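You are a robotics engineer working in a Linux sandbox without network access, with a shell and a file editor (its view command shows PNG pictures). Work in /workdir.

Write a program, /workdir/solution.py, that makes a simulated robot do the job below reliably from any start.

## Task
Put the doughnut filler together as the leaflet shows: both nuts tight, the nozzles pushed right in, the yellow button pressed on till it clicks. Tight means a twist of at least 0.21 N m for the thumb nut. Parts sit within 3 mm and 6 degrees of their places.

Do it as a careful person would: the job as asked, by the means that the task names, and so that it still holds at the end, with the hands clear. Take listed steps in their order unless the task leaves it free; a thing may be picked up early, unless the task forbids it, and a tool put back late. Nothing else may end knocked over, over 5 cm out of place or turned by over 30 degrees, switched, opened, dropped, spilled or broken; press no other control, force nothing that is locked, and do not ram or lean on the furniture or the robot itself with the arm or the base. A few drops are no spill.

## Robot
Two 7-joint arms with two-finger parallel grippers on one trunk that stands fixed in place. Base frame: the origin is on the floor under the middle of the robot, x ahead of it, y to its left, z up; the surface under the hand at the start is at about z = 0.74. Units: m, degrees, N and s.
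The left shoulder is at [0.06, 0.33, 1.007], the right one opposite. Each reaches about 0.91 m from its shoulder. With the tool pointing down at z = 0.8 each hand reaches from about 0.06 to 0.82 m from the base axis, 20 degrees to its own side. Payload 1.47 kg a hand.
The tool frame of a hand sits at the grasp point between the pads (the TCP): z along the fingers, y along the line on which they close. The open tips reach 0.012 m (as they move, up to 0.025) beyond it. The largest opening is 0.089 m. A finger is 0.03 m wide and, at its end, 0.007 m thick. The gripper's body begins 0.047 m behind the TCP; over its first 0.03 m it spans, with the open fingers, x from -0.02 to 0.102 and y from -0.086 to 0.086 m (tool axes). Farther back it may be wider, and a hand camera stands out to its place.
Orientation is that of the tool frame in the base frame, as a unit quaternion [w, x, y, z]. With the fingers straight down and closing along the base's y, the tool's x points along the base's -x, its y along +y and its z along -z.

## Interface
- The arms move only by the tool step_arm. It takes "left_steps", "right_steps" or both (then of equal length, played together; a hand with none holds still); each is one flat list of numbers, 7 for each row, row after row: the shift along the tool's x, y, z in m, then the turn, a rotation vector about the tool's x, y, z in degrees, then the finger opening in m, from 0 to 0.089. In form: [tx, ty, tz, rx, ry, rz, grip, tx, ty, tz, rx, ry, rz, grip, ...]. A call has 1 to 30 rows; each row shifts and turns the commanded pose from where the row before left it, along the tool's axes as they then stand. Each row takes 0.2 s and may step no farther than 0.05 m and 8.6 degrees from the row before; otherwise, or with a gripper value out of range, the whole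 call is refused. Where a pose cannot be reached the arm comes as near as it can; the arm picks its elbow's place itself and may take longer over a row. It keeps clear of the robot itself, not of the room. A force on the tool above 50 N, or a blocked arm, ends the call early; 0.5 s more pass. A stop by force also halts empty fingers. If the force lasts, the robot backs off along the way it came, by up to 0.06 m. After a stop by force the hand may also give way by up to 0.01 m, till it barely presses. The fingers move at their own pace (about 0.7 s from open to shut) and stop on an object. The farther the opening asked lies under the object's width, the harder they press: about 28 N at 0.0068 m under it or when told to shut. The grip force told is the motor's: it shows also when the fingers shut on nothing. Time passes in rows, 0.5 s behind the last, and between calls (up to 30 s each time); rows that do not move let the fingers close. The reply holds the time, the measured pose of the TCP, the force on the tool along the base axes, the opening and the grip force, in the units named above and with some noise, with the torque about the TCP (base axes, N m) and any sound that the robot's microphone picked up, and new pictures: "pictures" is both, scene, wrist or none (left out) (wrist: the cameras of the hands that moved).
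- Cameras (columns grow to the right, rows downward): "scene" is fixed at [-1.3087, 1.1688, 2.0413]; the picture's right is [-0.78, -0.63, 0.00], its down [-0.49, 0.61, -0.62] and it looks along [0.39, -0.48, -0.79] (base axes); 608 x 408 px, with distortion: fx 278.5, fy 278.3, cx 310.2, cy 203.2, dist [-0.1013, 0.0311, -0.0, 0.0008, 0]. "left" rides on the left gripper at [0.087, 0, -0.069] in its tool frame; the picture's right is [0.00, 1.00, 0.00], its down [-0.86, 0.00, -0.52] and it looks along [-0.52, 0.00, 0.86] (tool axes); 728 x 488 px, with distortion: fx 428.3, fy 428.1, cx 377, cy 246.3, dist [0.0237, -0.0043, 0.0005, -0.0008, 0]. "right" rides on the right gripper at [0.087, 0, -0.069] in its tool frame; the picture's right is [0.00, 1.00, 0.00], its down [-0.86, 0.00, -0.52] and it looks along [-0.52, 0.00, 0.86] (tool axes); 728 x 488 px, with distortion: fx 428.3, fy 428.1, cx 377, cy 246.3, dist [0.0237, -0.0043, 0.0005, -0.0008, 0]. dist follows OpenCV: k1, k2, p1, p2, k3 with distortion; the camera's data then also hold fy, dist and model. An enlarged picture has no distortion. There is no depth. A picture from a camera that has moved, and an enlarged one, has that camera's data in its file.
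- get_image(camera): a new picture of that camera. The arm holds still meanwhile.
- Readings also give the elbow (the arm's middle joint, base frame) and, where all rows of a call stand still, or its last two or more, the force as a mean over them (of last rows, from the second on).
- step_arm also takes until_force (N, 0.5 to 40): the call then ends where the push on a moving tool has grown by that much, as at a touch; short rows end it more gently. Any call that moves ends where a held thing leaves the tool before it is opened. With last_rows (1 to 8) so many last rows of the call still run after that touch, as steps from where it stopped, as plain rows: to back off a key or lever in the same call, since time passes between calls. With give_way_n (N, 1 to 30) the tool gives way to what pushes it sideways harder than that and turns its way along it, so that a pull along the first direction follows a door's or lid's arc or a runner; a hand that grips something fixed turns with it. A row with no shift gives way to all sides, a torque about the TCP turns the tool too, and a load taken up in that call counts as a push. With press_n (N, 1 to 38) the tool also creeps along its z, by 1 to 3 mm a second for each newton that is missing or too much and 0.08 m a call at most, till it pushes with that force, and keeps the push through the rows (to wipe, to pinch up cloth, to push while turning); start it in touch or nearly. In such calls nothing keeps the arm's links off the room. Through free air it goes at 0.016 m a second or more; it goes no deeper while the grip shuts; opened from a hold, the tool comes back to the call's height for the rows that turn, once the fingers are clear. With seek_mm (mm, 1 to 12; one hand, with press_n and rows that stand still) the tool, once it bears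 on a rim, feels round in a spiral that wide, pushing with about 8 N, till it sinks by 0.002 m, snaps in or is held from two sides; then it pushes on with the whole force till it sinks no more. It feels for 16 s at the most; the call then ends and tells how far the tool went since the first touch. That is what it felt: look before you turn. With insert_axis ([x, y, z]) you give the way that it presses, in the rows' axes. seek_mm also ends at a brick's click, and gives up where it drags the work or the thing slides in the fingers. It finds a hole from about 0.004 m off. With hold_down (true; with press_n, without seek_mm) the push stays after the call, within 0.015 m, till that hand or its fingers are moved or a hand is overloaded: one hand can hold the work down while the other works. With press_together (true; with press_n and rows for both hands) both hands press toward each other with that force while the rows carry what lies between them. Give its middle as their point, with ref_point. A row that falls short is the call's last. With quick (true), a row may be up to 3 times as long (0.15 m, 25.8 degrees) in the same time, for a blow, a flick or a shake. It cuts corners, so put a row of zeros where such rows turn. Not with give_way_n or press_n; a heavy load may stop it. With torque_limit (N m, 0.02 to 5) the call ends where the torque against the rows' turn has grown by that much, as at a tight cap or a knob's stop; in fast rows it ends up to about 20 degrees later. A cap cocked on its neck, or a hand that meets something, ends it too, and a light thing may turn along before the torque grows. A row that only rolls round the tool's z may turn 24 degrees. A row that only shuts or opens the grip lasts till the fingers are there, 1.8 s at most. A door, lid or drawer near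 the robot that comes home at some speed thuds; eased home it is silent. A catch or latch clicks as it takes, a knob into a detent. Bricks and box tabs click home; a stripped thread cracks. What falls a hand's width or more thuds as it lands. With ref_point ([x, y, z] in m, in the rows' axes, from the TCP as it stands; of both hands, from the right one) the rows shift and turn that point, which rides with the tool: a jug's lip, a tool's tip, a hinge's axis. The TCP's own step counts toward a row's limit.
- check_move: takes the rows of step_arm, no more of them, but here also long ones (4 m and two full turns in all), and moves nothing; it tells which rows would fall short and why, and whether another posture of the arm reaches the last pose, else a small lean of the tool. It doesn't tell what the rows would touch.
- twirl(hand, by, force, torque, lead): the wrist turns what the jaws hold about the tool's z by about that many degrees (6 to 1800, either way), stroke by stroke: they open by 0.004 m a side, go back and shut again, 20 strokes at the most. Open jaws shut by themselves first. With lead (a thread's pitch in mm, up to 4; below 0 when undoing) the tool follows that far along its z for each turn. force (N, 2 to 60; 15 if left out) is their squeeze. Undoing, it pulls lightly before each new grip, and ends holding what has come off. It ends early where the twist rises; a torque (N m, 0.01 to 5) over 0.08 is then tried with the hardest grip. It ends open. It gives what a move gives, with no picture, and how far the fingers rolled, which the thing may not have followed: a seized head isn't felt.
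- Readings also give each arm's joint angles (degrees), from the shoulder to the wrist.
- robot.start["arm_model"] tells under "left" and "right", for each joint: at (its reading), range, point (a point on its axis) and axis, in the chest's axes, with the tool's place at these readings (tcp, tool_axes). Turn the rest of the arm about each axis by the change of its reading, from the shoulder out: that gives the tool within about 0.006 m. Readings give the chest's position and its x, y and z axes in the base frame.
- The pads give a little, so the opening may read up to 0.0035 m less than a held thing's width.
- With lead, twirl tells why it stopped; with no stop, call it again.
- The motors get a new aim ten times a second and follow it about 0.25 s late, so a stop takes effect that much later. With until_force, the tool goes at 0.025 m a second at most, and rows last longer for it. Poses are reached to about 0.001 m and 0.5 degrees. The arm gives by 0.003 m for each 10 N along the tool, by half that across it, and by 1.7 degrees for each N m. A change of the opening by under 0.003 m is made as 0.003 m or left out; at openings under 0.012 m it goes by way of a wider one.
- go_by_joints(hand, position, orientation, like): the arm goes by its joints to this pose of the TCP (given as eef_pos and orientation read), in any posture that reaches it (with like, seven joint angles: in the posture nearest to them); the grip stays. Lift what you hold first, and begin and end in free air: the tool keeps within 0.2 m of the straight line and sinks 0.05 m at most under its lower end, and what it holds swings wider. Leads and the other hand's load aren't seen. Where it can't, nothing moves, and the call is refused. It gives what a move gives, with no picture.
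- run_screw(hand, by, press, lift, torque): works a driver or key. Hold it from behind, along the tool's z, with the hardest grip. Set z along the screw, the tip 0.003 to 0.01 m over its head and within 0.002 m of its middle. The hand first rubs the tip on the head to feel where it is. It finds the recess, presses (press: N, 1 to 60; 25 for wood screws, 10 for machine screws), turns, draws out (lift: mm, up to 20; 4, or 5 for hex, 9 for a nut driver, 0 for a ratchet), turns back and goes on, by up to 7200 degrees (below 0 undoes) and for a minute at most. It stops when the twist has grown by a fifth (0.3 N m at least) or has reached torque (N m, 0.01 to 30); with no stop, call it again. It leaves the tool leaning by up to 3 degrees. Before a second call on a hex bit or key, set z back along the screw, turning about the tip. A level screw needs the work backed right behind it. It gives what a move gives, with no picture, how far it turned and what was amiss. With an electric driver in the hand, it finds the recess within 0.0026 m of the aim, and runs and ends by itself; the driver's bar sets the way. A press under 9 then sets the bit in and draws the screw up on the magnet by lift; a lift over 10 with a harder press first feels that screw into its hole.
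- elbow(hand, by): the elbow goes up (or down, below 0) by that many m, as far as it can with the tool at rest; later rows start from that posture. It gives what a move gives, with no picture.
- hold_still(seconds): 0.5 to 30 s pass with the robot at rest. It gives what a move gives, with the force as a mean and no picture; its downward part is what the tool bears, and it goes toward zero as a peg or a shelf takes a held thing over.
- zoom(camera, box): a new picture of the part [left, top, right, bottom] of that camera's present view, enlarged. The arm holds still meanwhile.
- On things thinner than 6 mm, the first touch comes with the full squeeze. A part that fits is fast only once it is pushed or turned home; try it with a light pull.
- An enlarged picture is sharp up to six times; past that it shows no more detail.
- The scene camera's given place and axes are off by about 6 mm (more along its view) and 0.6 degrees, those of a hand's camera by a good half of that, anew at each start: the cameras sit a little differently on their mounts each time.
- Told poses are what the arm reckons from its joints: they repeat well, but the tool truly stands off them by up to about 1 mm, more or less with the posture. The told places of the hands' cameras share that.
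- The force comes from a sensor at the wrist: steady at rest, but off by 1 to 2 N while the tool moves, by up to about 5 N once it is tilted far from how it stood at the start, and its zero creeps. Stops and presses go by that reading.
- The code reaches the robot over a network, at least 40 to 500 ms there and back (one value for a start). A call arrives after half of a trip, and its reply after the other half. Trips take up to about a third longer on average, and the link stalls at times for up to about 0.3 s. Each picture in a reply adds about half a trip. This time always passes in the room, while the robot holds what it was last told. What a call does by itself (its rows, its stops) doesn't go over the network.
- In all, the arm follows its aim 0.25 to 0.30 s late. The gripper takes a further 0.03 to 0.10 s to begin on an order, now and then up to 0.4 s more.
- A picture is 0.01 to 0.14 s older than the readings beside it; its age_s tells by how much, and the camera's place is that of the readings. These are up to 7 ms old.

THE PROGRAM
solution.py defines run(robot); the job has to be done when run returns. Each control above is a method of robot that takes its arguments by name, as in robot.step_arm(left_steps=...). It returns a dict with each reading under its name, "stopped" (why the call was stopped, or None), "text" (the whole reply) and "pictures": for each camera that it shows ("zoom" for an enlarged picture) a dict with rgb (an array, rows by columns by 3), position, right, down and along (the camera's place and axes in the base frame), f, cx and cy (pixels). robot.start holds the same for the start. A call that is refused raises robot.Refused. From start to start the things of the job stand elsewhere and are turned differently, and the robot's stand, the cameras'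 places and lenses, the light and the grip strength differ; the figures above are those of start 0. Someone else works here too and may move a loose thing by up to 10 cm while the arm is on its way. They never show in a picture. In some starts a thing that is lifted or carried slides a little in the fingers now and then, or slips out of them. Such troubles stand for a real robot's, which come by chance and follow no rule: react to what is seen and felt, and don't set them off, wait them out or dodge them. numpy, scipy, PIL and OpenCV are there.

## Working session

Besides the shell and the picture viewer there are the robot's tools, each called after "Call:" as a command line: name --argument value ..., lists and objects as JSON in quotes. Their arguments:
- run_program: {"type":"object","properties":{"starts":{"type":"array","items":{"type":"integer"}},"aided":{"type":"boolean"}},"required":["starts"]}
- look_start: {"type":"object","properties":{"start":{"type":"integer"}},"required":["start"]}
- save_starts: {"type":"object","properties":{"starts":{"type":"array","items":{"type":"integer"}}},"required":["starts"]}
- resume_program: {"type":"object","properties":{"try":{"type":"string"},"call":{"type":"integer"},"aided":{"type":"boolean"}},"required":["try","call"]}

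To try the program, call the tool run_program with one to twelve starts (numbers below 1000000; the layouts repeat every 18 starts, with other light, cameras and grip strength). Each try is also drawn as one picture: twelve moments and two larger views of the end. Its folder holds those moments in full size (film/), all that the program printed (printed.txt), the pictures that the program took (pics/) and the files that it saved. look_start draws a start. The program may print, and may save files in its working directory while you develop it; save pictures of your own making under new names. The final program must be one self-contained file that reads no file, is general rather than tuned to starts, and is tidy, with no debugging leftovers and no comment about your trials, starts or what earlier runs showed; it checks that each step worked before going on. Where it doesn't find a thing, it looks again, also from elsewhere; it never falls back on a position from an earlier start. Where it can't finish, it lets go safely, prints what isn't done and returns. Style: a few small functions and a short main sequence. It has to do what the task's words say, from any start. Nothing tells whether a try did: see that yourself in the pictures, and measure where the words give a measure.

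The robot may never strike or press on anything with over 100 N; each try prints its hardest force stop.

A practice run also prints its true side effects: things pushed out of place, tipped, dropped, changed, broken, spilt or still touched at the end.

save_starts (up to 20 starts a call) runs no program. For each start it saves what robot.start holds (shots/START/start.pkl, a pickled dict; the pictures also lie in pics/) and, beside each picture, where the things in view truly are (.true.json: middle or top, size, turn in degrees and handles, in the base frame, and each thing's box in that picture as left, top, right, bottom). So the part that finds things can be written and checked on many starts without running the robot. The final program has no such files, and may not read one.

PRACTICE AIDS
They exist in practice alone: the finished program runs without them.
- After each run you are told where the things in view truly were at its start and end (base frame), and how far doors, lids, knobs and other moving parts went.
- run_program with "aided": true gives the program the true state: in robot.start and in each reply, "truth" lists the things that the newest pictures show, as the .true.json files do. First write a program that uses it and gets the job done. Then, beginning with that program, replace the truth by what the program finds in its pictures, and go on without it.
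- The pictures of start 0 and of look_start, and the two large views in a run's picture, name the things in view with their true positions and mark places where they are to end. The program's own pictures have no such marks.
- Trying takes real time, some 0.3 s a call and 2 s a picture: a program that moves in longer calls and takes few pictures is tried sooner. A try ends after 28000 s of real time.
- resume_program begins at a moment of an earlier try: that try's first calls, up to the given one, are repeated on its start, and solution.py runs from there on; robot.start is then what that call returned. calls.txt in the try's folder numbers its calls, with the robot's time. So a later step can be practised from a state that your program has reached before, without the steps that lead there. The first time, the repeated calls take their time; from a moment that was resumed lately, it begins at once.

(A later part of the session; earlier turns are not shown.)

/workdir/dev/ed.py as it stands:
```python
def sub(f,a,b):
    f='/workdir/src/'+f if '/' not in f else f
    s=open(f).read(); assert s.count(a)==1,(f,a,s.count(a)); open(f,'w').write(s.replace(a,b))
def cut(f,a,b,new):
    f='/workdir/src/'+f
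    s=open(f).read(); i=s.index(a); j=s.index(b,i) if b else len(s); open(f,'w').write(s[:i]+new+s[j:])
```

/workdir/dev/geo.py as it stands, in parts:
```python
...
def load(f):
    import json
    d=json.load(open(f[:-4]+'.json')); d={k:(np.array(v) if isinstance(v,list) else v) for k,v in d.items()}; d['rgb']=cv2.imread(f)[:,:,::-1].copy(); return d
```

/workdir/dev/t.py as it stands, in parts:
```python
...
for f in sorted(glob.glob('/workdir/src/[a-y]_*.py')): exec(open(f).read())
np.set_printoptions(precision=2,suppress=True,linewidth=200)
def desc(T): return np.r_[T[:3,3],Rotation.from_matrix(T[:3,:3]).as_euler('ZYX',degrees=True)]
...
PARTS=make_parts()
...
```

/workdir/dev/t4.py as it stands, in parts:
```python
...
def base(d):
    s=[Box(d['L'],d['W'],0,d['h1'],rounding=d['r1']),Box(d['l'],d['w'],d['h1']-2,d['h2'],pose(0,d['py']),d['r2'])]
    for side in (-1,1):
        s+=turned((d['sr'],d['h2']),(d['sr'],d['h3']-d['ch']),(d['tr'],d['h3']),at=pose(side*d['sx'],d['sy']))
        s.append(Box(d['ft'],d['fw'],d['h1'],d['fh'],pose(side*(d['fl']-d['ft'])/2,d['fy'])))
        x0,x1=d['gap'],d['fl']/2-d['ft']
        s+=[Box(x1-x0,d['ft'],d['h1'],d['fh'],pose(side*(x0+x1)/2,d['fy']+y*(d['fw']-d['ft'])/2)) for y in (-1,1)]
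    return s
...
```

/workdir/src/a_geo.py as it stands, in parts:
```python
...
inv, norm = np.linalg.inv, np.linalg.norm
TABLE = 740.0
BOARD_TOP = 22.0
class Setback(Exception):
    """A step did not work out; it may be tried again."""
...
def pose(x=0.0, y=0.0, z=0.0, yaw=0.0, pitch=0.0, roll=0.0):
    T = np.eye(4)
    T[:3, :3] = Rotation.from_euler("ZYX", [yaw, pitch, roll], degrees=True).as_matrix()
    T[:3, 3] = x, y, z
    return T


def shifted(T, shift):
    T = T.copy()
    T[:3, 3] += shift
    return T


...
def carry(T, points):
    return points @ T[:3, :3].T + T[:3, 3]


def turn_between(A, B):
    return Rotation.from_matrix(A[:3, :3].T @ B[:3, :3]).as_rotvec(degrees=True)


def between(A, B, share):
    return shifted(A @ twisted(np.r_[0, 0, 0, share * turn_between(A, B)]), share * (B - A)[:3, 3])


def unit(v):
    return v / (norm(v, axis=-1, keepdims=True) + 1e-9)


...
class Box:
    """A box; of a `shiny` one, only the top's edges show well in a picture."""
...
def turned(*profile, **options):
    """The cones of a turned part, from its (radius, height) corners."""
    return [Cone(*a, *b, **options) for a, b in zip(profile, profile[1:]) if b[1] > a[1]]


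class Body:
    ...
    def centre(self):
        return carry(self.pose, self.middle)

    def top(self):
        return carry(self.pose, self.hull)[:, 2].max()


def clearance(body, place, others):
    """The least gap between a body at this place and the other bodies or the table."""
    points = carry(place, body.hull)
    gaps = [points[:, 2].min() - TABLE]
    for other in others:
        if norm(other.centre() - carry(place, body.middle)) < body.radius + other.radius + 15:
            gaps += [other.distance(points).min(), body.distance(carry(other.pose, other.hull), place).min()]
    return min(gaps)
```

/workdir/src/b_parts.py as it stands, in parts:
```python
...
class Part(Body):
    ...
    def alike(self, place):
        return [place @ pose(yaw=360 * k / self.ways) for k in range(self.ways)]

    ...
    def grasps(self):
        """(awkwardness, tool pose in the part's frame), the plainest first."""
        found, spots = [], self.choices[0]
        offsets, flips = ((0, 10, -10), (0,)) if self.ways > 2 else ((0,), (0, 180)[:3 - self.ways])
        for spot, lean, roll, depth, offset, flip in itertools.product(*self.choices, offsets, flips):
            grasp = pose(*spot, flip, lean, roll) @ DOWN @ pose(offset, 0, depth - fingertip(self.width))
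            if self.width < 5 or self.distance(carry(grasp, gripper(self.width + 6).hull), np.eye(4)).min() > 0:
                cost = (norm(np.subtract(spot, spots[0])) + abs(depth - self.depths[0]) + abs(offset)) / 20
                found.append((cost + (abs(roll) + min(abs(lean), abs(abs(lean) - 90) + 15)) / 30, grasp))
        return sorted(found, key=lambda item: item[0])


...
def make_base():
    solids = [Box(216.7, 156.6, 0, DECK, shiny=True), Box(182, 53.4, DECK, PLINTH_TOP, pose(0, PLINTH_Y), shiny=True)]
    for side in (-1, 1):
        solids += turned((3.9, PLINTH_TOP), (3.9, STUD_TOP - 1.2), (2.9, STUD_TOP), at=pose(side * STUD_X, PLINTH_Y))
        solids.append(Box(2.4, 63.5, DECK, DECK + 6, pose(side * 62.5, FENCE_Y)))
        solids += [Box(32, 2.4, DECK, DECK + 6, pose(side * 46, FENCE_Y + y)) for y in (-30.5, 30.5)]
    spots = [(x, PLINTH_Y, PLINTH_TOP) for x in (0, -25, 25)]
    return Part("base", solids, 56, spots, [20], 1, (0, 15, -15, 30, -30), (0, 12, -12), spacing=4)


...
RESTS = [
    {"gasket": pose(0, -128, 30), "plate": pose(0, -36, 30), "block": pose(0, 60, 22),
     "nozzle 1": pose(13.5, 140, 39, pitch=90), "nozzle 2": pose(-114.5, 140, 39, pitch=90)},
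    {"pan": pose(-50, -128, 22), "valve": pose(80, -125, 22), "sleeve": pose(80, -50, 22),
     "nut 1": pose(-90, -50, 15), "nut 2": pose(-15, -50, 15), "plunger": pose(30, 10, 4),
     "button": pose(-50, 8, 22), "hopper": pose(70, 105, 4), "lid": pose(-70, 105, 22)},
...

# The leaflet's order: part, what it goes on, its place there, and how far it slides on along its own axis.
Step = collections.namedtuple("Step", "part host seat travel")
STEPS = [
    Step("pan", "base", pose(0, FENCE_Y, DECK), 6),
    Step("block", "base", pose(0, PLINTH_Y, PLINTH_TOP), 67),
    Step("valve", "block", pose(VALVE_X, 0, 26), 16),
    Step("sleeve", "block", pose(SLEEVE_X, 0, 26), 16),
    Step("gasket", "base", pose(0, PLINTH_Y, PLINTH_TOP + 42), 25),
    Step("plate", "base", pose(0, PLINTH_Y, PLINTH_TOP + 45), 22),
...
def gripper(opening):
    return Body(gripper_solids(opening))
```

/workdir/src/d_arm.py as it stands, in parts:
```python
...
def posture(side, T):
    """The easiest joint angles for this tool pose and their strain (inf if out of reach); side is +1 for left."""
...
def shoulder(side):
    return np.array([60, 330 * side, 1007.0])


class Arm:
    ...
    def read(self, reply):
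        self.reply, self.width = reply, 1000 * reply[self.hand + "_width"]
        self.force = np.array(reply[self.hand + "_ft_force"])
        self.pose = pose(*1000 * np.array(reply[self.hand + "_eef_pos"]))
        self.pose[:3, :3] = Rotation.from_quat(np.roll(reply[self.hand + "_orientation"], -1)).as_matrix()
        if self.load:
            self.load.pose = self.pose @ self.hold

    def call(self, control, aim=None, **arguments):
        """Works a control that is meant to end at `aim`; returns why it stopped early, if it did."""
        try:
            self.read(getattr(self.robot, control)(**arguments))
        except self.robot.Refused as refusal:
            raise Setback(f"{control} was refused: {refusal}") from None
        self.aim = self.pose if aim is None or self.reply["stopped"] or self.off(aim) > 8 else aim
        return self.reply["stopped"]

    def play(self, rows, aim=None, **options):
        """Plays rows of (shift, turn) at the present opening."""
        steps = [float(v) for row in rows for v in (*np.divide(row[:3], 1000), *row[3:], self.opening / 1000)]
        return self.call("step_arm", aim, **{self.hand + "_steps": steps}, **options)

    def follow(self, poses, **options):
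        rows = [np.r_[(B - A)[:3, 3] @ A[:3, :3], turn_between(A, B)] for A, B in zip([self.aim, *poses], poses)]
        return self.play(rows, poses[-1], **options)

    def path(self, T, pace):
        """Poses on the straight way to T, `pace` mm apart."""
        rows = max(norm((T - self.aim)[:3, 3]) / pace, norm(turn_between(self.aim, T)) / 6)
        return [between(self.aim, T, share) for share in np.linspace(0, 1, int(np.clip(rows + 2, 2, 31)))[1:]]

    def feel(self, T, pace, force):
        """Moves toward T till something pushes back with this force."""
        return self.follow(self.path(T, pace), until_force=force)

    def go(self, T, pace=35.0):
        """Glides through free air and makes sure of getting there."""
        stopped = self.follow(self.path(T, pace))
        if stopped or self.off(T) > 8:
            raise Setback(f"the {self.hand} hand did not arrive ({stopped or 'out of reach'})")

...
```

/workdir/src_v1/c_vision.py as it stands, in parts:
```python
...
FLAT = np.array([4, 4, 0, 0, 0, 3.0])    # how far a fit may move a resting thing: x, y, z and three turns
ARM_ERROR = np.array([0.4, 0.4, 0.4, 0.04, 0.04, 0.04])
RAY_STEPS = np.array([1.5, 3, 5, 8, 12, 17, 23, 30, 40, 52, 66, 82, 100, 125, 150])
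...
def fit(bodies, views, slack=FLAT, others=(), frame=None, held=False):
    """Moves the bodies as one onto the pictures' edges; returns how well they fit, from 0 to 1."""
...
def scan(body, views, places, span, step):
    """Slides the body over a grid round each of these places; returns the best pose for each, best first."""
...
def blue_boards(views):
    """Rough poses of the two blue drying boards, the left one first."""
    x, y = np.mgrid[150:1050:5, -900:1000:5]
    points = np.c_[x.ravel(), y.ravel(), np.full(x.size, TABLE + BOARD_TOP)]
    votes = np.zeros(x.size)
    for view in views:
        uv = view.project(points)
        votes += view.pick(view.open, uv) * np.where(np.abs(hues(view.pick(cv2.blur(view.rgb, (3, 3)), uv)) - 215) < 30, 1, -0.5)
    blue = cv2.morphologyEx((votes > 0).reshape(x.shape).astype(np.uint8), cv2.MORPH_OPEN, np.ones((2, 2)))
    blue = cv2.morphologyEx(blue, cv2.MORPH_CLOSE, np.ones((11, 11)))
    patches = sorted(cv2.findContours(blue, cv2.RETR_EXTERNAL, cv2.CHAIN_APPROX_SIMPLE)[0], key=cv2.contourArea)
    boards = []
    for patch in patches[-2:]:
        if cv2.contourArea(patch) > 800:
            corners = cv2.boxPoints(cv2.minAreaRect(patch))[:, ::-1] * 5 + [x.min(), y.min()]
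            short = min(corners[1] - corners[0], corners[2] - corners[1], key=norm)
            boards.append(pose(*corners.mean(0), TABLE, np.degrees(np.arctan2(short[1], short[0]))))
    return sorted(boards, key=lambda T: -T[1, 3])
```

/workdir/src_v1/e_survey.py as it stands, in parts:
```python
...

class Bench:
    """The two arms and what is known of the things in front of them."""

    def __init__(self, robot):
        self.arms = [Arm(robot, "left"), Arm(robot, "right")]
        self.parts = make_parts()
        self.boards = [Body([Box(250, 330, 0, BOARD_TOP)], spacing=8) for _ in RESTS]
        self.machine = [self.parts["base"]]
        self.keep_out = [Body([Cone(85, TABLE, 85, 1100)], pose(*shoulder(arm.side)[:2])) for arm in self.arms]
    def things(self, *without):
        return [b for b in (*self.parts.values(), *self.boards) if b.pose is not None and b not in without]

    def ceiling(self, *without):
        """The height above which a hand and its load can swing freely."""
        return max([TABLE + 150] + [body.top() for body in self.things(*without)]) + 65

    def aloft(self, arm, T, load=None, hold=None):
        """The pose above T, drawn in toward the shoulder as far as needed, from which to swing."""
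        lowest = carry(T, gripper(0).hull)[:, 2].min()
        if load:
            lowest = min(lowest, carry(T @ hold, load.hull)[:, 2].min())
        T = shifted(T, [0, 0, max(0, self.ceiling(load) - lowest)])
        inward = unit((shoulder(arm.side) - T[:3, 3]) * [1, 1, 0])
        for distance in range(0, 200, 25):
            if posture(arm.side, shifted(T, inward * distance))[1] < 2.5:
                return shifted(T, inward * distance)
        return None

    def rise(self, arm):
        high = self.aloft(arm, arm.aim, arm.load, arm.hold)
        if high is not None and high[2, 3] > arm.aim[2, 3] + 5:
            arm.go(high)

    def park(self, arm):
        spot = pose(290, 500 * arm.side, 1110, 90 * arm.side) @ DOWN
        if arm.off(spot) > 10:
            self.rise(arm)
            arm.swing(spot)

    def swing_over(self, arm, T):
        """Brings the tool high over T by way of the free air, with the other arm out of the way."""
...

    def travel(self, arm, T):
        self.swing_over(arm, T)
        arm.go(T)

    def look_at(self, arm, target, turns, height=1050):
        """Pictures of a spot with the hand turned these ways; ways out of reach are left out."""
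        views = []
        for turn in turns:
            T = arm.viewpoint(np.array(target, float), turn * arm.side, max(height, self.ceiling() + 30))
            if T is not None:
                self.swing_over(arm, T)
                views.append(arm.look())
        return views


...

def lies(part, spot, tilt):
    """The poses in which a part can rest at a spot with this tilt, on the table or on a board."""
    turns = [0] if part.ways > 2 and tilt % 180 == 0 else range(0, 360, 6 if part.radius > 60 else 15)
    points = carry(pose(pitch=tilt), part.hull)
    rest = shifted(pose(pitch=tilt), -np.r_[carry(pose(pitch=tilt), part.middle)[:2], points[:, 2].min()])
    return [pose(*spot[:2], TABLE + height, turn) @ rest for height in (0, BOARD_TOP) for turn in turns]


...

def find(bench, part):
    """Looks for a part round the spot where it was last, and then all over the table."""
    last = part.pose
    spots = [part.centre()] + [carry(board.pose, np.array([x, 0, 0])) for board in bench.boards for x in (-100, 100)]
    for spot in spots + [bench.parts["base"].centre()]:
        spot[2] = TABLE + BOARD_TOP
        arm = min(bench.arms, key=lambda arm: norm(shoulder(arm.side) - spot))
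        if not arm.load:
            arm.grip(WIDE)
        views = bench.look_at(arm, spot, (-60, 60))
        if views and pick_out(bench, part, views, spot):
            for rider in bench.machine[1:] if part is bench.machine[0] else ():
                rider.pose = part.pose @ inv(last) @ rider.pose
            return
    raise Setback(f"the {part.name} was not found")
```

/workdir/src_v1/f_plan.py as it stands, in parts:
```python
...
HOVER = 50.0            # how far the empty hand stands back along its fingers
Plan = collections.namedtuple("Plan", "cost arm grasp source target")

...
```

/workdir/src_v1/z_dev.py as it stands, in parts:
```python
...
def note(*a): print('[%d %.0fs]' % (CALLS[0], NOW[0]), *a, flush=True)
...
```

```bash
cd /workdir && python3 - <<'E'
exec(open('/workdir/dev/ed.py').read())
sub('b_parts.py','''            if self.width < 5 or self.distance(carry(grasp, gripper(self.width + 6).hull), np.eye(4)).min() > 0:
''','''            if self.width < 5 or gap(self, np.eye(4), gripper(self.width + 3), grasp) > 0:
''')
cut('a_geo.py','def clearance(',None,'''def gap(body, place, other, other_place):
    if norm(carry(place, body.middle) - carry(other_place, other.middle)) > body.radius + other.radius + 15:
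        return 15.0
    return min(other.distance(carry(place, body.hull), other_place).min(),
               body.distance(carry(other_place, other.hull), place).min())


def clearance(body, place, others):
    """The least gap between a body at this place and the other bodies or the table."""
    return min([carry(place, body.hull)[:, 2].min() - TABLE] + [gap(body, place, other, other.pose) for other in others])
''')
sub('b_parts.py','''# The leaflet's order: part, what it goes on, its place there, and how far it slides on along its own axis.
Step = collections.namedtuple("Step", "part host seat travel")''','''# The leaflet's order: part, what it goes on, its place there, how far it slides on along its own axis,
# and how much of that way is left to its weight for want of room for the fingers.
Step = collections.namedtuple("Step", "part host seat travel drop", defaults=[0])''')
sub('b_parts.py','PLINTH_TOP + 42), 25),','PLINTH_TOP + 42), 25, 3),')

# ---- vision: boards by a rectangle's overlap
cut('c_vision.py','    patches = sorted(',None,'''    matches = []
    for yaw in range(0, 180, 3):
        a, b, _ = np.abs(np.mgrid[-250:251:5, -250:251:5, :1].reshape(3, -1).T @ pose(yaw=yaw)[:3, :3]).T
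        edge = np.maximum(a - 125, b - 165).reshape(101, 101)
        overlap = cv2.filter2D(np.float32(blue), -1, np.select([edge < 0, edge < 30], [1, -0.5]), borderType=0)
        matches += [(overlap.flat[i], yaw, i) for i in np.flatnonzero(overlap == cv2.dilate(overlap, np.ones((41, 41))))
                    if overlap.flat[i] > 1500]
    boards = []
    for _, yaw, i in sorted(matches, reverse=True):
        if all(norm(points[i, :2] - board[:2, 3]) > 240 for board in boards):
            boards.append(pose(*points[i, :2], TABLE, yaw))
    return sorted(boards[:2], key=lambda T: -T[1, 3])
''')

# ---- arm
sub('d_arm.py','''        self.aim = self.pose if aim is None or self.reply["stopped"] or self.off(aim) > 8 else aim
''','''        self.aim = self.pose if aim is None or self.reply["stopped"] or self.off(aim) > 8 else aim
        if self.load and not self.grips(self.load):
            part, self.load = self.load, None
            raise Setback(f"the {part.name} slipped out of the fingers")
''')
sub('d_arm.py','''    def play(self, rows''','''    def grips(self, part):
        return self.width > max(0.8, part.width - 5)

    def play(self, rows''')
cut('d_arm.py','    def follow(','    def feel(','''    def follow(self, poses, **options):
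        for first in range(0, len(poses), 30):
            leg = poses[first:first + 30]
            rows = [np.r_[(B - A)[:3, 3] @ A[:3, :3], turn_between(A, B)] for A, B in zip([self.aim, *leg], leg)]
            if self.play(rows, leg[-1], **options) or self.off(leg[-1]) > 8:
                break
        return self.reply["stopped"]

    def path(self, T, pace, roll=0.0):
        """Poses on the straight way to T, `pace` mm apart; so much of the turn is made by rolling the wrist."""
        unrolled = T @ pose(yaw=-roll)
        rows = max(norm((T - self.aim)[:3, 3]) / pace, (norm(turn_between(self.aim, unrolled)) + abs(roll)) / 7)
        return [between(self.aim, unrolled, s) @ pose(yaw=s * roll) for s in np.linspace(0, 1, int(rows + 2))[1:]]

''')

# ---- bench
cut('e_survey.py','    def ceiling(','    def park(','''    def ceiling(self, *without):
        return max(body.top() for body in self.things(*without)) if self.things() else TABLE + 150

    def above(self, T, load, hold, margin):
        """T raised till the hand and its load are this much higher than everything on the table."""
        lowest = carry(T, gripper(0).hull)[:, 2].min()
        if load:
            lowest = min(lowest, carry(T @ hold, load.hull)[:, 2].min())
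        return shifted(T, [0, 0, max(0, self.ceiling(load) + margin - lowest)])

    def aloft(self, arm, T, load=None, hold=None, margin=SWING_MARGIN):
        """The pose above T, drawn in toward the shoulder as far as needed; None if out of reach."""
        T = self.above(T, load, hold, margin)
        inward = unit((shoulder(arm.side) - T[:3, 3]) * [1, 1, 0])
        for distance in range(0, 200, 25):
            if posture(arm.side, shifted(T, inward * distance))[1] < 3:
                return shifted(T, inward * distance)
        return None

    def rise(self, arm, margin=SWING_MARGIN):
        high = self.aloft(arm, arm.aim, arm.load, arm.hold, margin)
        if high is not None and high[2, 3] > arm.aim[2, 3] + 5:
            arm.go(high, 20 if arm.load else 35)

''')
sub('e_survey.py','''class Bench:''','''SWING_MARGIN, CARRY_MARGIN = 65, 15


class Bench:''')
sub('e_survey.py','''    def travel(self, arm, T):''','''    def carry_over(self, arm, T):
        """Carries the load over T: slowly, in a straight line, and no higher than need be."""
        self.park(self.arms[arm is self.arms[0]])
        self.rise(arm, CARRY_MARGIN)
        high = self.aloft(arm, T, arm.load, arm.hold, CARRY_MARGIN)
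        if high is not None:
            roll = arm.side * (arm.reply[arm.hand + "_joint angles"][6] - posture(arm.side, high)[0][6])
            arm.follow([self.above(U, arm.load, arm.hold, CARRY_MARGIN) for U in arm.path(high, 22, roll)])
            note("  carried, roll %.0f" % roll, "off %.1f" % arm.off(high), arm.reply["stopped"], np.array(arm.reply[arm.hand + "_joint angles"]), posture(arm.side, high))  #DEV
        if high is None or arm.off(high) > 8:
            self.swing_over(arm, T)

    def travel(self, arm, T):''')
sub('e_survey.py','max(height, self.ceiling() + 30))','max(height, self.ceiling() + 95))')
cut('e_survey.py','def lies(','def find(','''def lies(part, spot, tilt, step):
    """The poses in which a part can rest on a level spot with this tilt, `step` degrees apart."""
    turns = [0] if part.ways > 2 and tilt % 180 == 0 else range(0, 360 // min(part.ways, 2 - (tilt > 0)), step)
    rest = pose(pitch=tilt)
    rest = shifted(rest, -np.r_[carry(rest, part.middle)[:2], carry(rest, part.hull)[:, 2].min()])
    return [pose(*spot, turn) @ rest for turn in turns]


def settle(part, views, others):
    """Fits a part that may lie in any way on anything; the fit counts only if the part then rests on something."""
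    fit([part], views, LOOSE, others)
    quality = fit([part], views, LOOSE / 3, others)
    return quality if part.pose[2, 3] < TABLE + 300 and abs(clearance(part, part.pose, others)) < 4 else 0


def pick_out(bench, part, views, spot):
    """Searches the pictures for a part round a spot; says whether it was found."""
    last, others = part.pose, bench.things(part, *(bench.machine if part in bench.machine else ()))
    if fit([part], views, FLAT, others) > 0.5 and clearance(part, part.pose, others) < 3:
        note("  find: still there", desc(inv(last) @ part.pose))  #DEV
        return True
    levels = {0} if part in bench.machine else {0, BOARD_TOP + 4} | {round(body.top() - TABLE) for body in bench.machine[2:3]}
    guesses, found = [], [(0, last)]
    for tilt, level in itertools.product(part.tilts, levels):
        guesses += scan(part, views, lies(part, [*spot[:2], TABLE + level], tilt, 6 if part.radius > 60 else 15), 150, 5)[:3]
    for score, part.pose in sorted(guesses, key=lambda guess: -guess[0])[:12]:
        found.append((settle(part, views, others), part.pose))
        note("  find", part.name, [v.index for v in views], "%.2f %.2f" % (score, found[-1][0]), desc(part.pose), "%.1f" % clearance(part, part.pose, others))  #DEV
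    quality, best = max(found, key=lambda item: item[0])
    part.pose = best if quality > 0.45 else last
    return quality > 0.45


''')
sub('e_survey.py','bench.look_at(arm, spot, (-60, 60))','bench.look_at(arm, spot, (-90, 0, 90), 1000)')
sub('c_vision.py','ARM_ERROR = ','LOOSE = np.array([4, 4, 6, 8, 8, 8.0])\nARM_ERROR = ')

# ---- planning
cut('f_plan.py','Plan = collections',None,'''Plan = collections.namedtuple("Plan", "cost arm grasp target")
UP = np.array([0, 0, 1.0])


def opening_for(part):
    return part.width + (10 if part.name.startswith("nozzle") else 14)


def sweeps_clear(body, hold, poses, others):
    """Whether a body that rides on the tool touches nothing on the straight ways between these poses."""
    for A, B in zip(poses, poses[1:]):
        for share in np.linspace(0, 1, 2 + int(norm((B - A)[:3, 3]) / 30)):
            if clearance(body, between(A, B, share) @ hold, others) < 0.4:
                return False
    return True


def stop_is_clear(bench, arm, part, grasp, place, away):
    """Whether the hand gets to a part at this place empty, and off with it by `away` and upward."""
    T, hold, others = place @ grasp, inv(grasp), bench.things(part) + bench.keep_out
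    back, off, opened, shut = T @ pose(z=-HOVER), shifted(T, away), gripper(opening_for(part)), gripper(part.width)
    if not (sweeps_clear(shut, np.eye(4), [T, off], others) and sweeps_clear(opened, np.eye(4), [T, back], others)):
        return False
    empty, laden = bench.aloft(arm, back), bench.aloft(arm, off, part, hold, CARRY_MARGIN)
    return (empty is not None and laden is not None and sweeps_clear(opened, np.eye(4), [back, empty], others)
            and (not away.any() or sweeps_clear(shut, np.eye(4), [off, laden], others)
                 and sweeps_clear(part, hold, [off, laden], others)))


def best_stop(bench, arm, part, grasp, places, away):
    """The least strain with which the hand can have the part at one of these places, and the tool's pose there."""
    options = []
    for way in [way for place in places for way in part.alike(place)]:
        T = way @ grasp
        possible = T[2, 2] < 0.05 and carry(T, gripper(part.width).hull)[:, 2].min() > TABLE
        strain = posture(arm.side, T)[1] if possible else np.inf
        if strain < np.inf:
            strain = max(strain, *(posture(arm.side, U)[1] for U in (T @ pose(z=-HOVER), shifted(T, away))))
            options.append((strain + 3 * (1 + T[2, 2]), way))
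    for strain, way in sorted(options, key=lambda option: option[0]):
        if strain < np.inf and stop_is_clear(bench, arm, part, grasp, way, away):
            return strain, way @ grasp
    return np.inf, None


def plan_move(bench, part, targets, away, upright=False):
    """The easiest hand and grasp to take the part to a target, coming in from `away`; None if there is none."""
    best = Plan(np.inf, None, None, None)
    for (cost, grasp), arm in itertools.product(part.grasps, bench.arms):
        if cost < best.cost and not (upright and norm(grasp[:2, 2:]) > 0.01):
            taking, source = best_stop(bench, arm, part, grasp, [part.pose], 30 * UP)
            if cost + taking < best.cost:
                giving, target = best_stop(bench, arm, part, grasp, targets, away)
                if cost + taking + giving < best.cost:
                    best = Plan(cost + taking + giving, arm, inv(part.pose) @ source, target @ inv(source) @ part.pose)
    return best if best.arm else None


def seat_of(bench, step):
    return bench.parts[step.host].pose @ step.seat


def approach_of(bench, step):
    return seat_of(bench, step)[:3, 2] * (step.travel + 20)


def plan_step(bench, step):
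    """The move that brings a step's part to its seat; a nut is taken from straight above, to be turned."""
    target = seat_of(bench, step) @ pose(z=step.drop)
    return plan_move(bench, bench.parts[step.part], [target], approach_of(bench, step), step.part.startswith("nut"))


def plan_relay(bench, step):
    """A move to a free rest on a board, from where the part can be fitted or at least lies better."""
    part = bench.parts[step.part]
    start, others = part.pose, bench.things(part)
    now = np.degrees(np.arccos(np.clip(start[2, 2], -1, 1)))
    spots = [(board.pose @ rest)[:3, 3] + UP for board, rests in zip(bench.boards, RESTS)
             for rest in rests.values() if rest[2, 3] == BOARD_TOP]
    spots.sort(key=lambda spot: norm(spot - seat_of(bench, step)[:3, 3]))
    for tilt, spot in itertools.product([tilt for tilt in part.tilts if tilt < now + 20], spots):
        places = [place for place in lies(part, spot, tilt, 45) if clearance(part, place, others) > 0.5]
        plan = plan_move(bench, part, places, 30 * UP) if places else None
        if plan:
            part.pose = plan.target
            helps = tilt < now - 45 or plan_step(bench, step)
            part.pose = start
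            if helps:
                return plan
    raise Setback(f"no hand can bring the {part.name} to its place")
''')
E
cat > dev/lay.py <<'E'
exec(open('/workdir/dev/t.py').read())
def layout(s):
    th={}
    for f in glob.glob(f'/workdir/shots/{s}/pics/*.true.json'):
        for t in json.load(open(f))['things']: th[t['name']]=t
    bench=Bench(FakeRobot)
    def P(n): t=th[n]; return pose(t['centre'][0]*1000,t['centre'][1]*1000,t['foot_top_z'][0]*1000,t['yaw'])
    bench.parts['base'].pose=P('doughnut filler base')
    bench.boards[0].pose=P('pump block')@inv(RESTS[0]['block'])
    for n,k in (('drip pan','pan'),('hopper lid','lid'),('plunger button','button')):
        if n in th: bench.boards[1].pose=P(n)@inv(RESTS[1][k]); break
    for b,r in zip(bench.boards,RESTS):
        for n,T in r.items(): bench.parts[n].pose=b.pose@T
    bench.keep_out.append(Body([Box(600, 10, 0, 310)], bench.boards[0].pose @ pose(20, 200, roll=-25)))
    return bench,th
def lean(T): return round(np.degrees(np.arccos(np.clip(-T[2,2],-1,1))))
def plans(bench):
    out=[]; keep={n:p.pose for n,p in bench.parts.items()}
    for st in STEPS:
        part=bench.parts[st.part]; p=plan_step(bench,st)
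        out.append(f"{st.part[:4]}{st.part[-1] if st.part[-1] in '12' else ''}:"+(f"{p.arm.hand[0]}{lean(part.pose@p.grasp)}/{lean(p.target@p.grasp)}({p.cost:.1f})" if p else 'NONE'))
        part.pose=seat_of(bench,st)
    for n,T in keep.items(): bench.parts[n].pose=T
    return ' '.join(out)
if __name__=='__main__':
  print({n:len(p.grasps) for n,p in PARTS.items()})
  for s in map(int,sys.argv[1:]):
    bench,th=layout(s); t=time.time()
    print(s,desc(bench.parts['base'].pose)[[0,1,3]].round(),plans(bench),round(time.time()-t),flush=True)
E
sed -i 's/^np.set_printoptions/def note(*a): print(*a)\nnp.set_printoptions/' dev/t.py
(python3 dev/lay.py 0 1 2 3 4 5 6 7 8 > dev/o1.txt 2>&1 &) ; python3 dev/lay.py 9 10 11 12 13 14 15 16 17 > dev/o2.txt 2>&1; sleep 45; cat dev/o1.txt dev/o2.txt
```

```text
{'base': 2, 'pan': 42, 'block': 124, 'valve': 62, 'sleeve': 288, 'gasket': 132, 'plate': 132, 'nut 1': 144, 'nut 2': 144, 'nozzle 1': 216, 'nozzle 2': 216, 'plunger': 266, 'button': 144, 'hopper': 108, 'lid': 64}
0 [ 385.  -32. -142.] pan:l0/0(0.0) bloc:l0/0(0.0) valv:r0/0(1.3) slee:r0/0(0.0) gask:r0/0(0.1) plat:l0/0(0.1) nut 1:l0/0(0.0) nut 2:r0/0(0.1) nozz1:l0/0(1.0) nozz2:l0/0(1.0) plun:r0/0(0.0) butt:r0/0(0.0) hopp:r0/0(0.0) lid:r0/0(0.2) 11
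1 [ 376. -289.  179.] pan:r0/0(0.0) bloc:r0/0(0.0) valv:r0/0(0.0) slee:r0/0(0.0) gask:r0/0(0.6) plat:r0/0(0.0) nut 1:r0/0(0.0) nut 2:r0/0(0.2) nozz1:r0/0(1.0) nozz2:l0/0(1.0) plun:r0/0(0.0) butt:r0/0(0.0) hopp:r0/0(0.0) lid:r0/0(0.0) 8
2 [ 410.  -22. -108.] pan:l0/0(0.0) bloc:l0/0(0.1) valv:r0/0(1.6) slee:r0/0(0.5) gask:r0/0(0.0) plat:l0/0(0.0) nut 1:l0/0(0.0) nut 2:l0/0(0.0) nozz1:l0/0(1.0) nozz2:l0/0(1.0) plun:r0/0(0.2) butt:l0/0(0.0) hopp:r0/0(0.0) lid:r0/0(0.0) 14
3 [ 597. -125. -179.] pan:r15/15(0.9) bloc:l15/15(0.9) valv:r0/0(0.0) slee:r0/0(0.0) gask:r0/0(0.0) plat:r0/0(0.0) nut 1:r0/0(0.0) nut 2:r0/0(0.0) nozz1:l15/15(1.2) nozz2:l0/0(1.0) plun:r0/0(0.0) butt:r0/0(0.0) hopp:r0/0(0.0) lid:r0/0(0.0) 7
4 [606. 436.  15.] pan:l0/0(0.0) bloc:l15/15(3.5) valv:l0/0(0.0) slee:l0/0(0.0) gask:l0/0(0.0) plat:l0/0(0.0) nut 1:l0/0(0.0) nut 2:l0/0(0.0) nozz1:l30/0(1.5) nozz2:NONE plun:l0/0(0.0) butt:l0/0(0.0) hopp:l0/0(0.3) lid:l0/0(0.6) 7
5 [ 695.   76. -104.] pan:l15/15(0.8) bloc:NONE valv:NONE slee:r15/15(0.9) gask:NONE plat:NONE nut 1:NONE nut 2:NONE nozz1:l15/0(1.2) nozz2:l30/0(1.4) plun:r15/15(1.7) butt:r15/15(1.6) hopp:r30/30(2.4) lid:r45/45(3.3) 29
6 [ 390.  -78. -175.] pan:r0/0(0.5) bloc:l0/0(0.0) valv:r0/0(0.6) slee:r0/0(0.0) gask:l0/0(0.0) plat:r0/0(0.0) nut 1:r0/0(0.0) nut 2:r0/0(0.0) nozz1:l0/0(1.0) nozz2:l0/0(1.0) plun:r0/0(0.3) butt:r0/0(0.3) hopp:r0/0(0.0) lid:r0/0(0.0) 8
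7 [ 688.   62. -119.] pan:l15/15(0.8) bloc:NONE valv:NONE slee:r15/15(0.9) gask:NONE plat:NONE nut 1:NONE nut 2:NONE nozz1:l30/0(1.4) nozz2:l30/0(1.4) plun:r15/15(0.7) butt:r15/15(0.7) hopp:r30/30(1.8) lid:r30/30(2.5) 20
{'base': 2, 'pan': 42, 'block': 124, 'valve': 62, 'sleeve': 288, 'gasket': 132, 'plate': 132, 'nut 1': 144, 'nut 2': 144, 'nozzle 1': 216, 'nozzle 2': 216, 'plunger': 266, 'button': 144, 'hopper': 108, 'lid': 64}
9 [ 536.  288. -155.] pan:l0/0(0.0) bloc:l0/0(0.0) valv:l0/0(0.0) slee:l0/0(0.0) gask:l0/0(0.0) plat:l0/0(0.0) nut 1:l0/0(0.0) nut 2:l0/0(0.0) nozz1:l0/0(1.0) nozz2:l15/15(1.2) plun:l0/0(0.5) butt:l0/0(0.1) hopp:l15/15(0.8) lid:l0/0(0.1) 8
10 [636.  -9. -79.] pan:r0/0(0.0) bloc:l15/15(0.8) valv:r0/0(2.2) slee:r0/0(0.3) gask:l0/0(1.4) plat:l15/15(1.0) nut 1:NONE nut 2:r0/0(0.3) nozz1:l15/0(1.1) nozz2:l15/0(1.1) plun:r15/15(0.7) butt:r15/15(0.7) hopp:r15/15(0.7) lid:r15/15(0.9) 11
11 [399.   1.   3.] pan:l0/0(0.0) bloc:l0/0(0.1) valv:r0/0(0.6) slee:r0/0(0.0) gask:r0/0(0.0) plat:r0/0(0.1) nut 1:l0/0(0.0) nut 2:r0/0(0.0) nozz1:l0/0(1.1) nozz2:l0/0(1.0) plun:r0/0(0.0) butt:r0/0(0.0) hopp:r0/0(0.0) lid:r0/0(0.5) 9
12 [ 547.   76. -115.] pan:r0/0(0.0) bloc:l0/0(0.0) valv:r0/0(0.4) slee:r0/0(0.0) gask:l0/0(0.0) plat:l0/0(0.0) nut 1:l0/0(0.2) nut 2:r0/0(0.0) nozz1:l0/0(1.0) nozz2:l15/0(1.1) plun:r0/0(0.0) butt:r0/0(0.0) hopp:r0/0(0.3) lid:r15/15(0.7) 6
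13 [451.  -6. -89.] pan:l0/0(0.0) bloc:l0/0(0.0) valv:r0/0(1.0) slee:r0/0(0.0) gask:l0/0(0.0) plat:l0/0(0.5) nut 1:r0/0(0.0) nut 2:l0/0(0.0) nozz1:l0/0(1.0) nozz2:l0/0(1.0) plun:r0/0(0.0) butt:l0/0(0.0) hopp:r0/0(0.0) lid:r0/0(0.0) 9
14 [545.  25. -29.] pan:l0/0(0.0) bloc:l0/0(0.0) valv:r0/0(0.0) slee:r0/0(0.0) gask:l0/0(0.0) plat:l0/0(0.0) nut 1:l0/0(0.0) nut 2:r0/0(0.1) nozz1:l0/0(1.0) nozz2:l0/0(1.0) plun:r0/0(0.0) butt:r0/0(0.1) hopp:r0/0(0.0) lid:r0/0(0.7) 6
15 [ 558.  -36. -144.] pan:r0/0(0.1) bloc:l0/0(0.0) valv:r0/0(0.0) slee:r0/0(0.0) gask:r0/0(0.1) plat:l0/0(0.0) nut 1:r0/0(0.0) nut 2:r0/0(0.0) nozz1:l0/0(1.0) nozz2:l0/0(1.0) plun:r0/0(0.0) butt:r0/0(0.0) hopp:r0/0(0.0) lid:r0/0(0.3) 5
16 [529. 379.  40.] pan:l0/0(0.0) bloc:l0/0(0.1) valv:l0/0(0.0) slee:l0/0(0.0) gask:l0/0(0.7) plat:l0/0(0.4) nut 1:l0/0(0.0) nut 2:l0/0(0.0) nozz1:l0/0(1.0) nozz2:l15/0(1.1) plun:l0/0(0.0) butt:l0/0(0.1) hopp:l0/0(0.0) lid:l0/0(0.0) 7
17 [530. 169.  -3.] pan:l0/0(0.0) bloc:l0/0(0.0) valv:l0/0(0.5) slee:l15/15(0.9) gask:l0/0(0.1) plat:l0/0(0.0) nut 1:l0/0(0.0) nut 2:l0/0(0.0) nozz1:l0/0(1.0) nozz2:l0/0(1.0) plun:l15/15(0.7) butt:l0/0(0.0) hopp:r15/15(0.7) lid:l15/15(0.7) 10
```

```bash
cd /workdir && tail -1 dev/o1.txt; python3 - <<'E'
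exec(open('/workdir/dev/ed.py').read())
sub('b_parts.py','spots, [20], 1,','spots, (18, 12), 1,')
E
cat > dev/x1.py <<'E'
__name__='x'; exec(open('/workdir/dev/lay.py').read())
print(len(PARTS['base'].grasps))
bench,th=layout(4); part=bench.parts['nozzle 2']; arm=bench.arms[0]; print(desc(part.pose),part.centre(), desc(bench.boards[0].pose))
for st in STEPS[:9]: bench.parts[st.part].pose=seat_of(bench,st)
others=bench.things(part)+bench.keep_out; n=0
for cost,g in part.grasps:
    for k,way in enumerate(part.alike(part.pose)):
        T=way@g
        if T[2,2]>0.05: continue
        s=[posture(1,U)[1] for U in (T,T@pose(z=-HOVER),shifted(T,30*UP))]
        if s[0]<np.inf:
            c=[clearance(gripper(w),T,[o]) for o in (bench.boards[0],bench.keep_out[-1]) for w in (17,27)]
            if min(c)>-3: print('%.1f'%cost,desc(g)[:3],'lean %.0f'%np.degrees(np.arctan2(-g[0,2],-g[2,2])),k,'tool',T[:3,2],np.round(s,1),np.round(c,1),bench.aloft(arm,T@pose(z=-HOVER)) is not None,bench.aloft(arm,shifted(T,30*UP),part,inv(g),15) is not None); n+=1
print(n)
E
python3 dev/x1.py | head -70
```

```text
8 [644.  91. -48.] pan:r0/0(0.0) bloc:l0/0(0.0) valv:NONE slee:r15/15(1.4) gask:l0/0(0.0) plat:l0/0(0.0) nut 1:NONE nut 2:NONE nozz1:l30/0(1.4) nozz2:l30/0(1.4) plun:r30/30(1.8) butt:r30/30(1.8) hopp:r30/30(1.8) lid:r30/30(1.8) 23
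16
[805.79 821.64 779.   -94.    90.     0.  ] [802.62 776.25 779.  ] [658.15 717.19 740.   -94.     0.     0.  ]
1.1 [-20.28   0.    38.43] lean -75 3 tool [ 0.7   0.21 -0.68] [1.2 0.1 0.7] [ 1.  -2.4 15.1 15.1] True True
1.1 [20.28  0.   38.43] lean 75 15 tool [ 0.7   0.21 -0.68] [1.2 0.1 0.7] [ 1.  -2.4 15.1 15.1] True True
1.6 [-22.87   0.    28.78] lean -75 3 tool [ 0.7   0.21 -0.68] [2.  0.1 1.3] [ 2.9 -0.6 15.  15. ] True True
1.6 [22.87  0.   28.78] lean 75 15 tool [ 0.7   0.21 -0.68] [2.  0.1 1.3] [ 2.9 -0.6 15.4 15.4] True True
2.0 [-20.59   0.    33.34] lean -60 3 tool [ 0.65  0.46 -0.61] [0.4 0.  0.1] [ 0.9 -2.6 22.9 19.4] True True
2.0 [-19.8    0.    38.66] lean -45 3 tool [ 0.55  0.67 -0.5 ] [0.7 0.6 0.5] [ 1.3 -2.2 23.3 19.8] True True
2.0 [20.59  0.   33.34] lean 60 15 tool [ 0.65  0.46 -0.61] [0.4 0.  0.1] [ 0.9 -2.6 15.5 15. ] True True
2.1 [-23.18   0.    34.84] lean -60 3 tool [ 0.65  0.46 -0.61] [0.2 0.  0.1] [ 2.7 -0.7 15.2 15.2] True True
2.1 [-21.92   0.    40.78] lean -45 2 tool [ 0.4   0.68 -0.61] [2.4 0.4 1.6] [ 5.3  2.9 22.  22.1] True True
2.1 [-21.92   0.    40.78] lean -45 3 tool [ 0.55  0.67 -0.5 ] [0.6 0.6 0.5] [ 2.8 -0.7 24.8 21.3] True True
2.1 [23.18  0.   34.84] lean 60 15 tool [ 0.65  0.46 -0.61] [0.2 0.  0.1] [ 2.7 -0.7 15.2 15.2] True True
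11
```

```bash
cd /workdir && cat > dev/x1.py <<'E'
__name__='x'; exec(open('/workdir/dev/lay.py').read())
import sys
if sys.argv[1]=='a':
    bench,th=layout(4); part=bench.parts['nozzle 2']
    for st in STEPS[:9]: bench.parts[st.part].pose=seat_of(bench,st)
    t=time.time(); p=plan_relay(bench,STEPS[9]); print(p.cost,p.arm.hand,desc(p.grasp),desc(p.target),time.time()-t)
for s in map(int,sys.argv[2:]):
    bench,th=layout(s); base=bench.parts['base']; start=base.pose; front=-unit(sum(board.pose[:3, 1] for board in bench.boards))
    print(s,'front',front,'to board centres',[(b.pose-start)[:3,3]@front for b in bench.boards])
    for d in range(20,141,20):
        base.pose=shifted(start,front*d); keep={n:p.pose for n,p in bench.parts.items()}; out=[]
        for st in STEPS[1:8]:
            part=bench.parts[st.part]; p=plan_step(bench,st); out.append('%.1f'%p.cost if p else 'NONE'); part.pose=seat_of(bench,st)
        for n,T in keep.items(): bench.parts[n].pose=T
        print(' ',d,out,'gap to boards %.0f'%min(gap(base,base.pose,b,b.pose) for b in bench.boards),flush=True)
        if 'NONE' not in out: break
E
(python3 dev/x1.py a 5 10 > dev/o1.txt 2>&1 &) ; python3 dev/x1.py b 7 8 > dev/o2.txt 2>&1; sleep 20; cat dev/o1.txt dev/o2.txt
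```

```text
6.668880602396648 left [ -18.98  -10.96   40.78 -150.     45.    180.  ] [ 482.83  231.17  771.5  -135.     60.    -90.  ] 7.4260852336883545
5 front [-1.    0.03 -0.  ] to board centres [np.float64(17.004403925783194), np.float64(3.9865029901855378)]
  20 ['2.5', 'NONE', '0.9', '4.3', '2.1', 'NONE', 'NONE'] gap to boards 15
  40 ['0.3', 'NONE', '0.9', '0.2', '0.2', 'NONE', 'NONE'] gap to boards 15
  60 ['0.0', 'NONE', '0.9', '0.0', '0.0', 'NONE', '0.2'] gap to boards 15
  80 ['0.0', 'NONE', '0.3', '0.0', '0.0', 'NONE', '0.0'] gap to boards 15
  100 ['0.0', 'NONE', '0.0', '0.0', '0.0', 'NONE', '0.0'] gap to boards 15
  120 ['0.0', 'NONE', '0.0', '0.0', '0.0', 'NONE', '0.0'] gap to boards 15
  140 ['0.0', '0.7', '0.0', '0.0', '0.0', 'NONE', '0.0'] gap to boards 15
10 front [-0.99 -0.1  -0.  ] to board centres [np.float64(-57.86029815933024), np.float64(-20.803445223018805)]
  20 ['0.1', '0.6', '0.0', '0.1', '0.1', 'NONE', '0.0'] gap to boards 15
  40 ['0.0', '0.0', '0.0', '0.0', '0.0', '1.5', '0.0'] gap to boards 15
7 front [-1.   -0.04 -0.  ] to board centres [np.float64(-33.117473195782246), np.float64(10.778798731929381)]
  20 ['6.5', 'NONE', '0.9', 'NONE', '4.2', 'NONE', '0.2'] gap to boards 15
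  40 ['1.4', 'NONE', '0.6', '0.3', '0.3', 'NONE', '0.0'] gap to boards 15
  60 ['1.1', 'NONE', '0.0', '0.0', '0.0', 'NONE', '0.0'] gap to boards 15
  80 ['1.1', 'NONE', '0.0', '0.0', '0.0', 'NONE', '0.0'] gap to boards 15
  100 ['1.1', '1.4', '0.0', '0.0', '0.0', 'NONE', '0.0'] gap to boards 15
  120 ['1.1', '0.3', '0.0', '0.0', '0.0', 'NONE', '0.0'] gap to boards 15
  140 ['1.1', '0.0', '0.0', '0.0', '0.0', 'NONE', '0.0'] gap to boards 15
8 front [-1. -0. -0.] to board centres [np.float64(-47.99999997600006), np.float64(-47.999999975999934)]
  20 ['0.0', 'NONE', '0.9', '0.0', '0.0', 'NONE', 'NONE'] gap to boards 15
  40 ['0.0', 'NONE', '0.9', '0.0', '0.0', 'NONE', 'NONE'] gap to boards 15
  60 ['0.0', 'NONE', '0.9', '0.0', '0.0', 'NONE', 'NONE'] gap to boards 15
  80 ['0.0', '0.8', '0.9', '0.0', '0.0', 'NONE', 'NONE'] gap to boards 15
  100 ['0.0', '0.1', '0.2', '0.0', '0.0', '0.8', '1.1'] gap to boards 15
```

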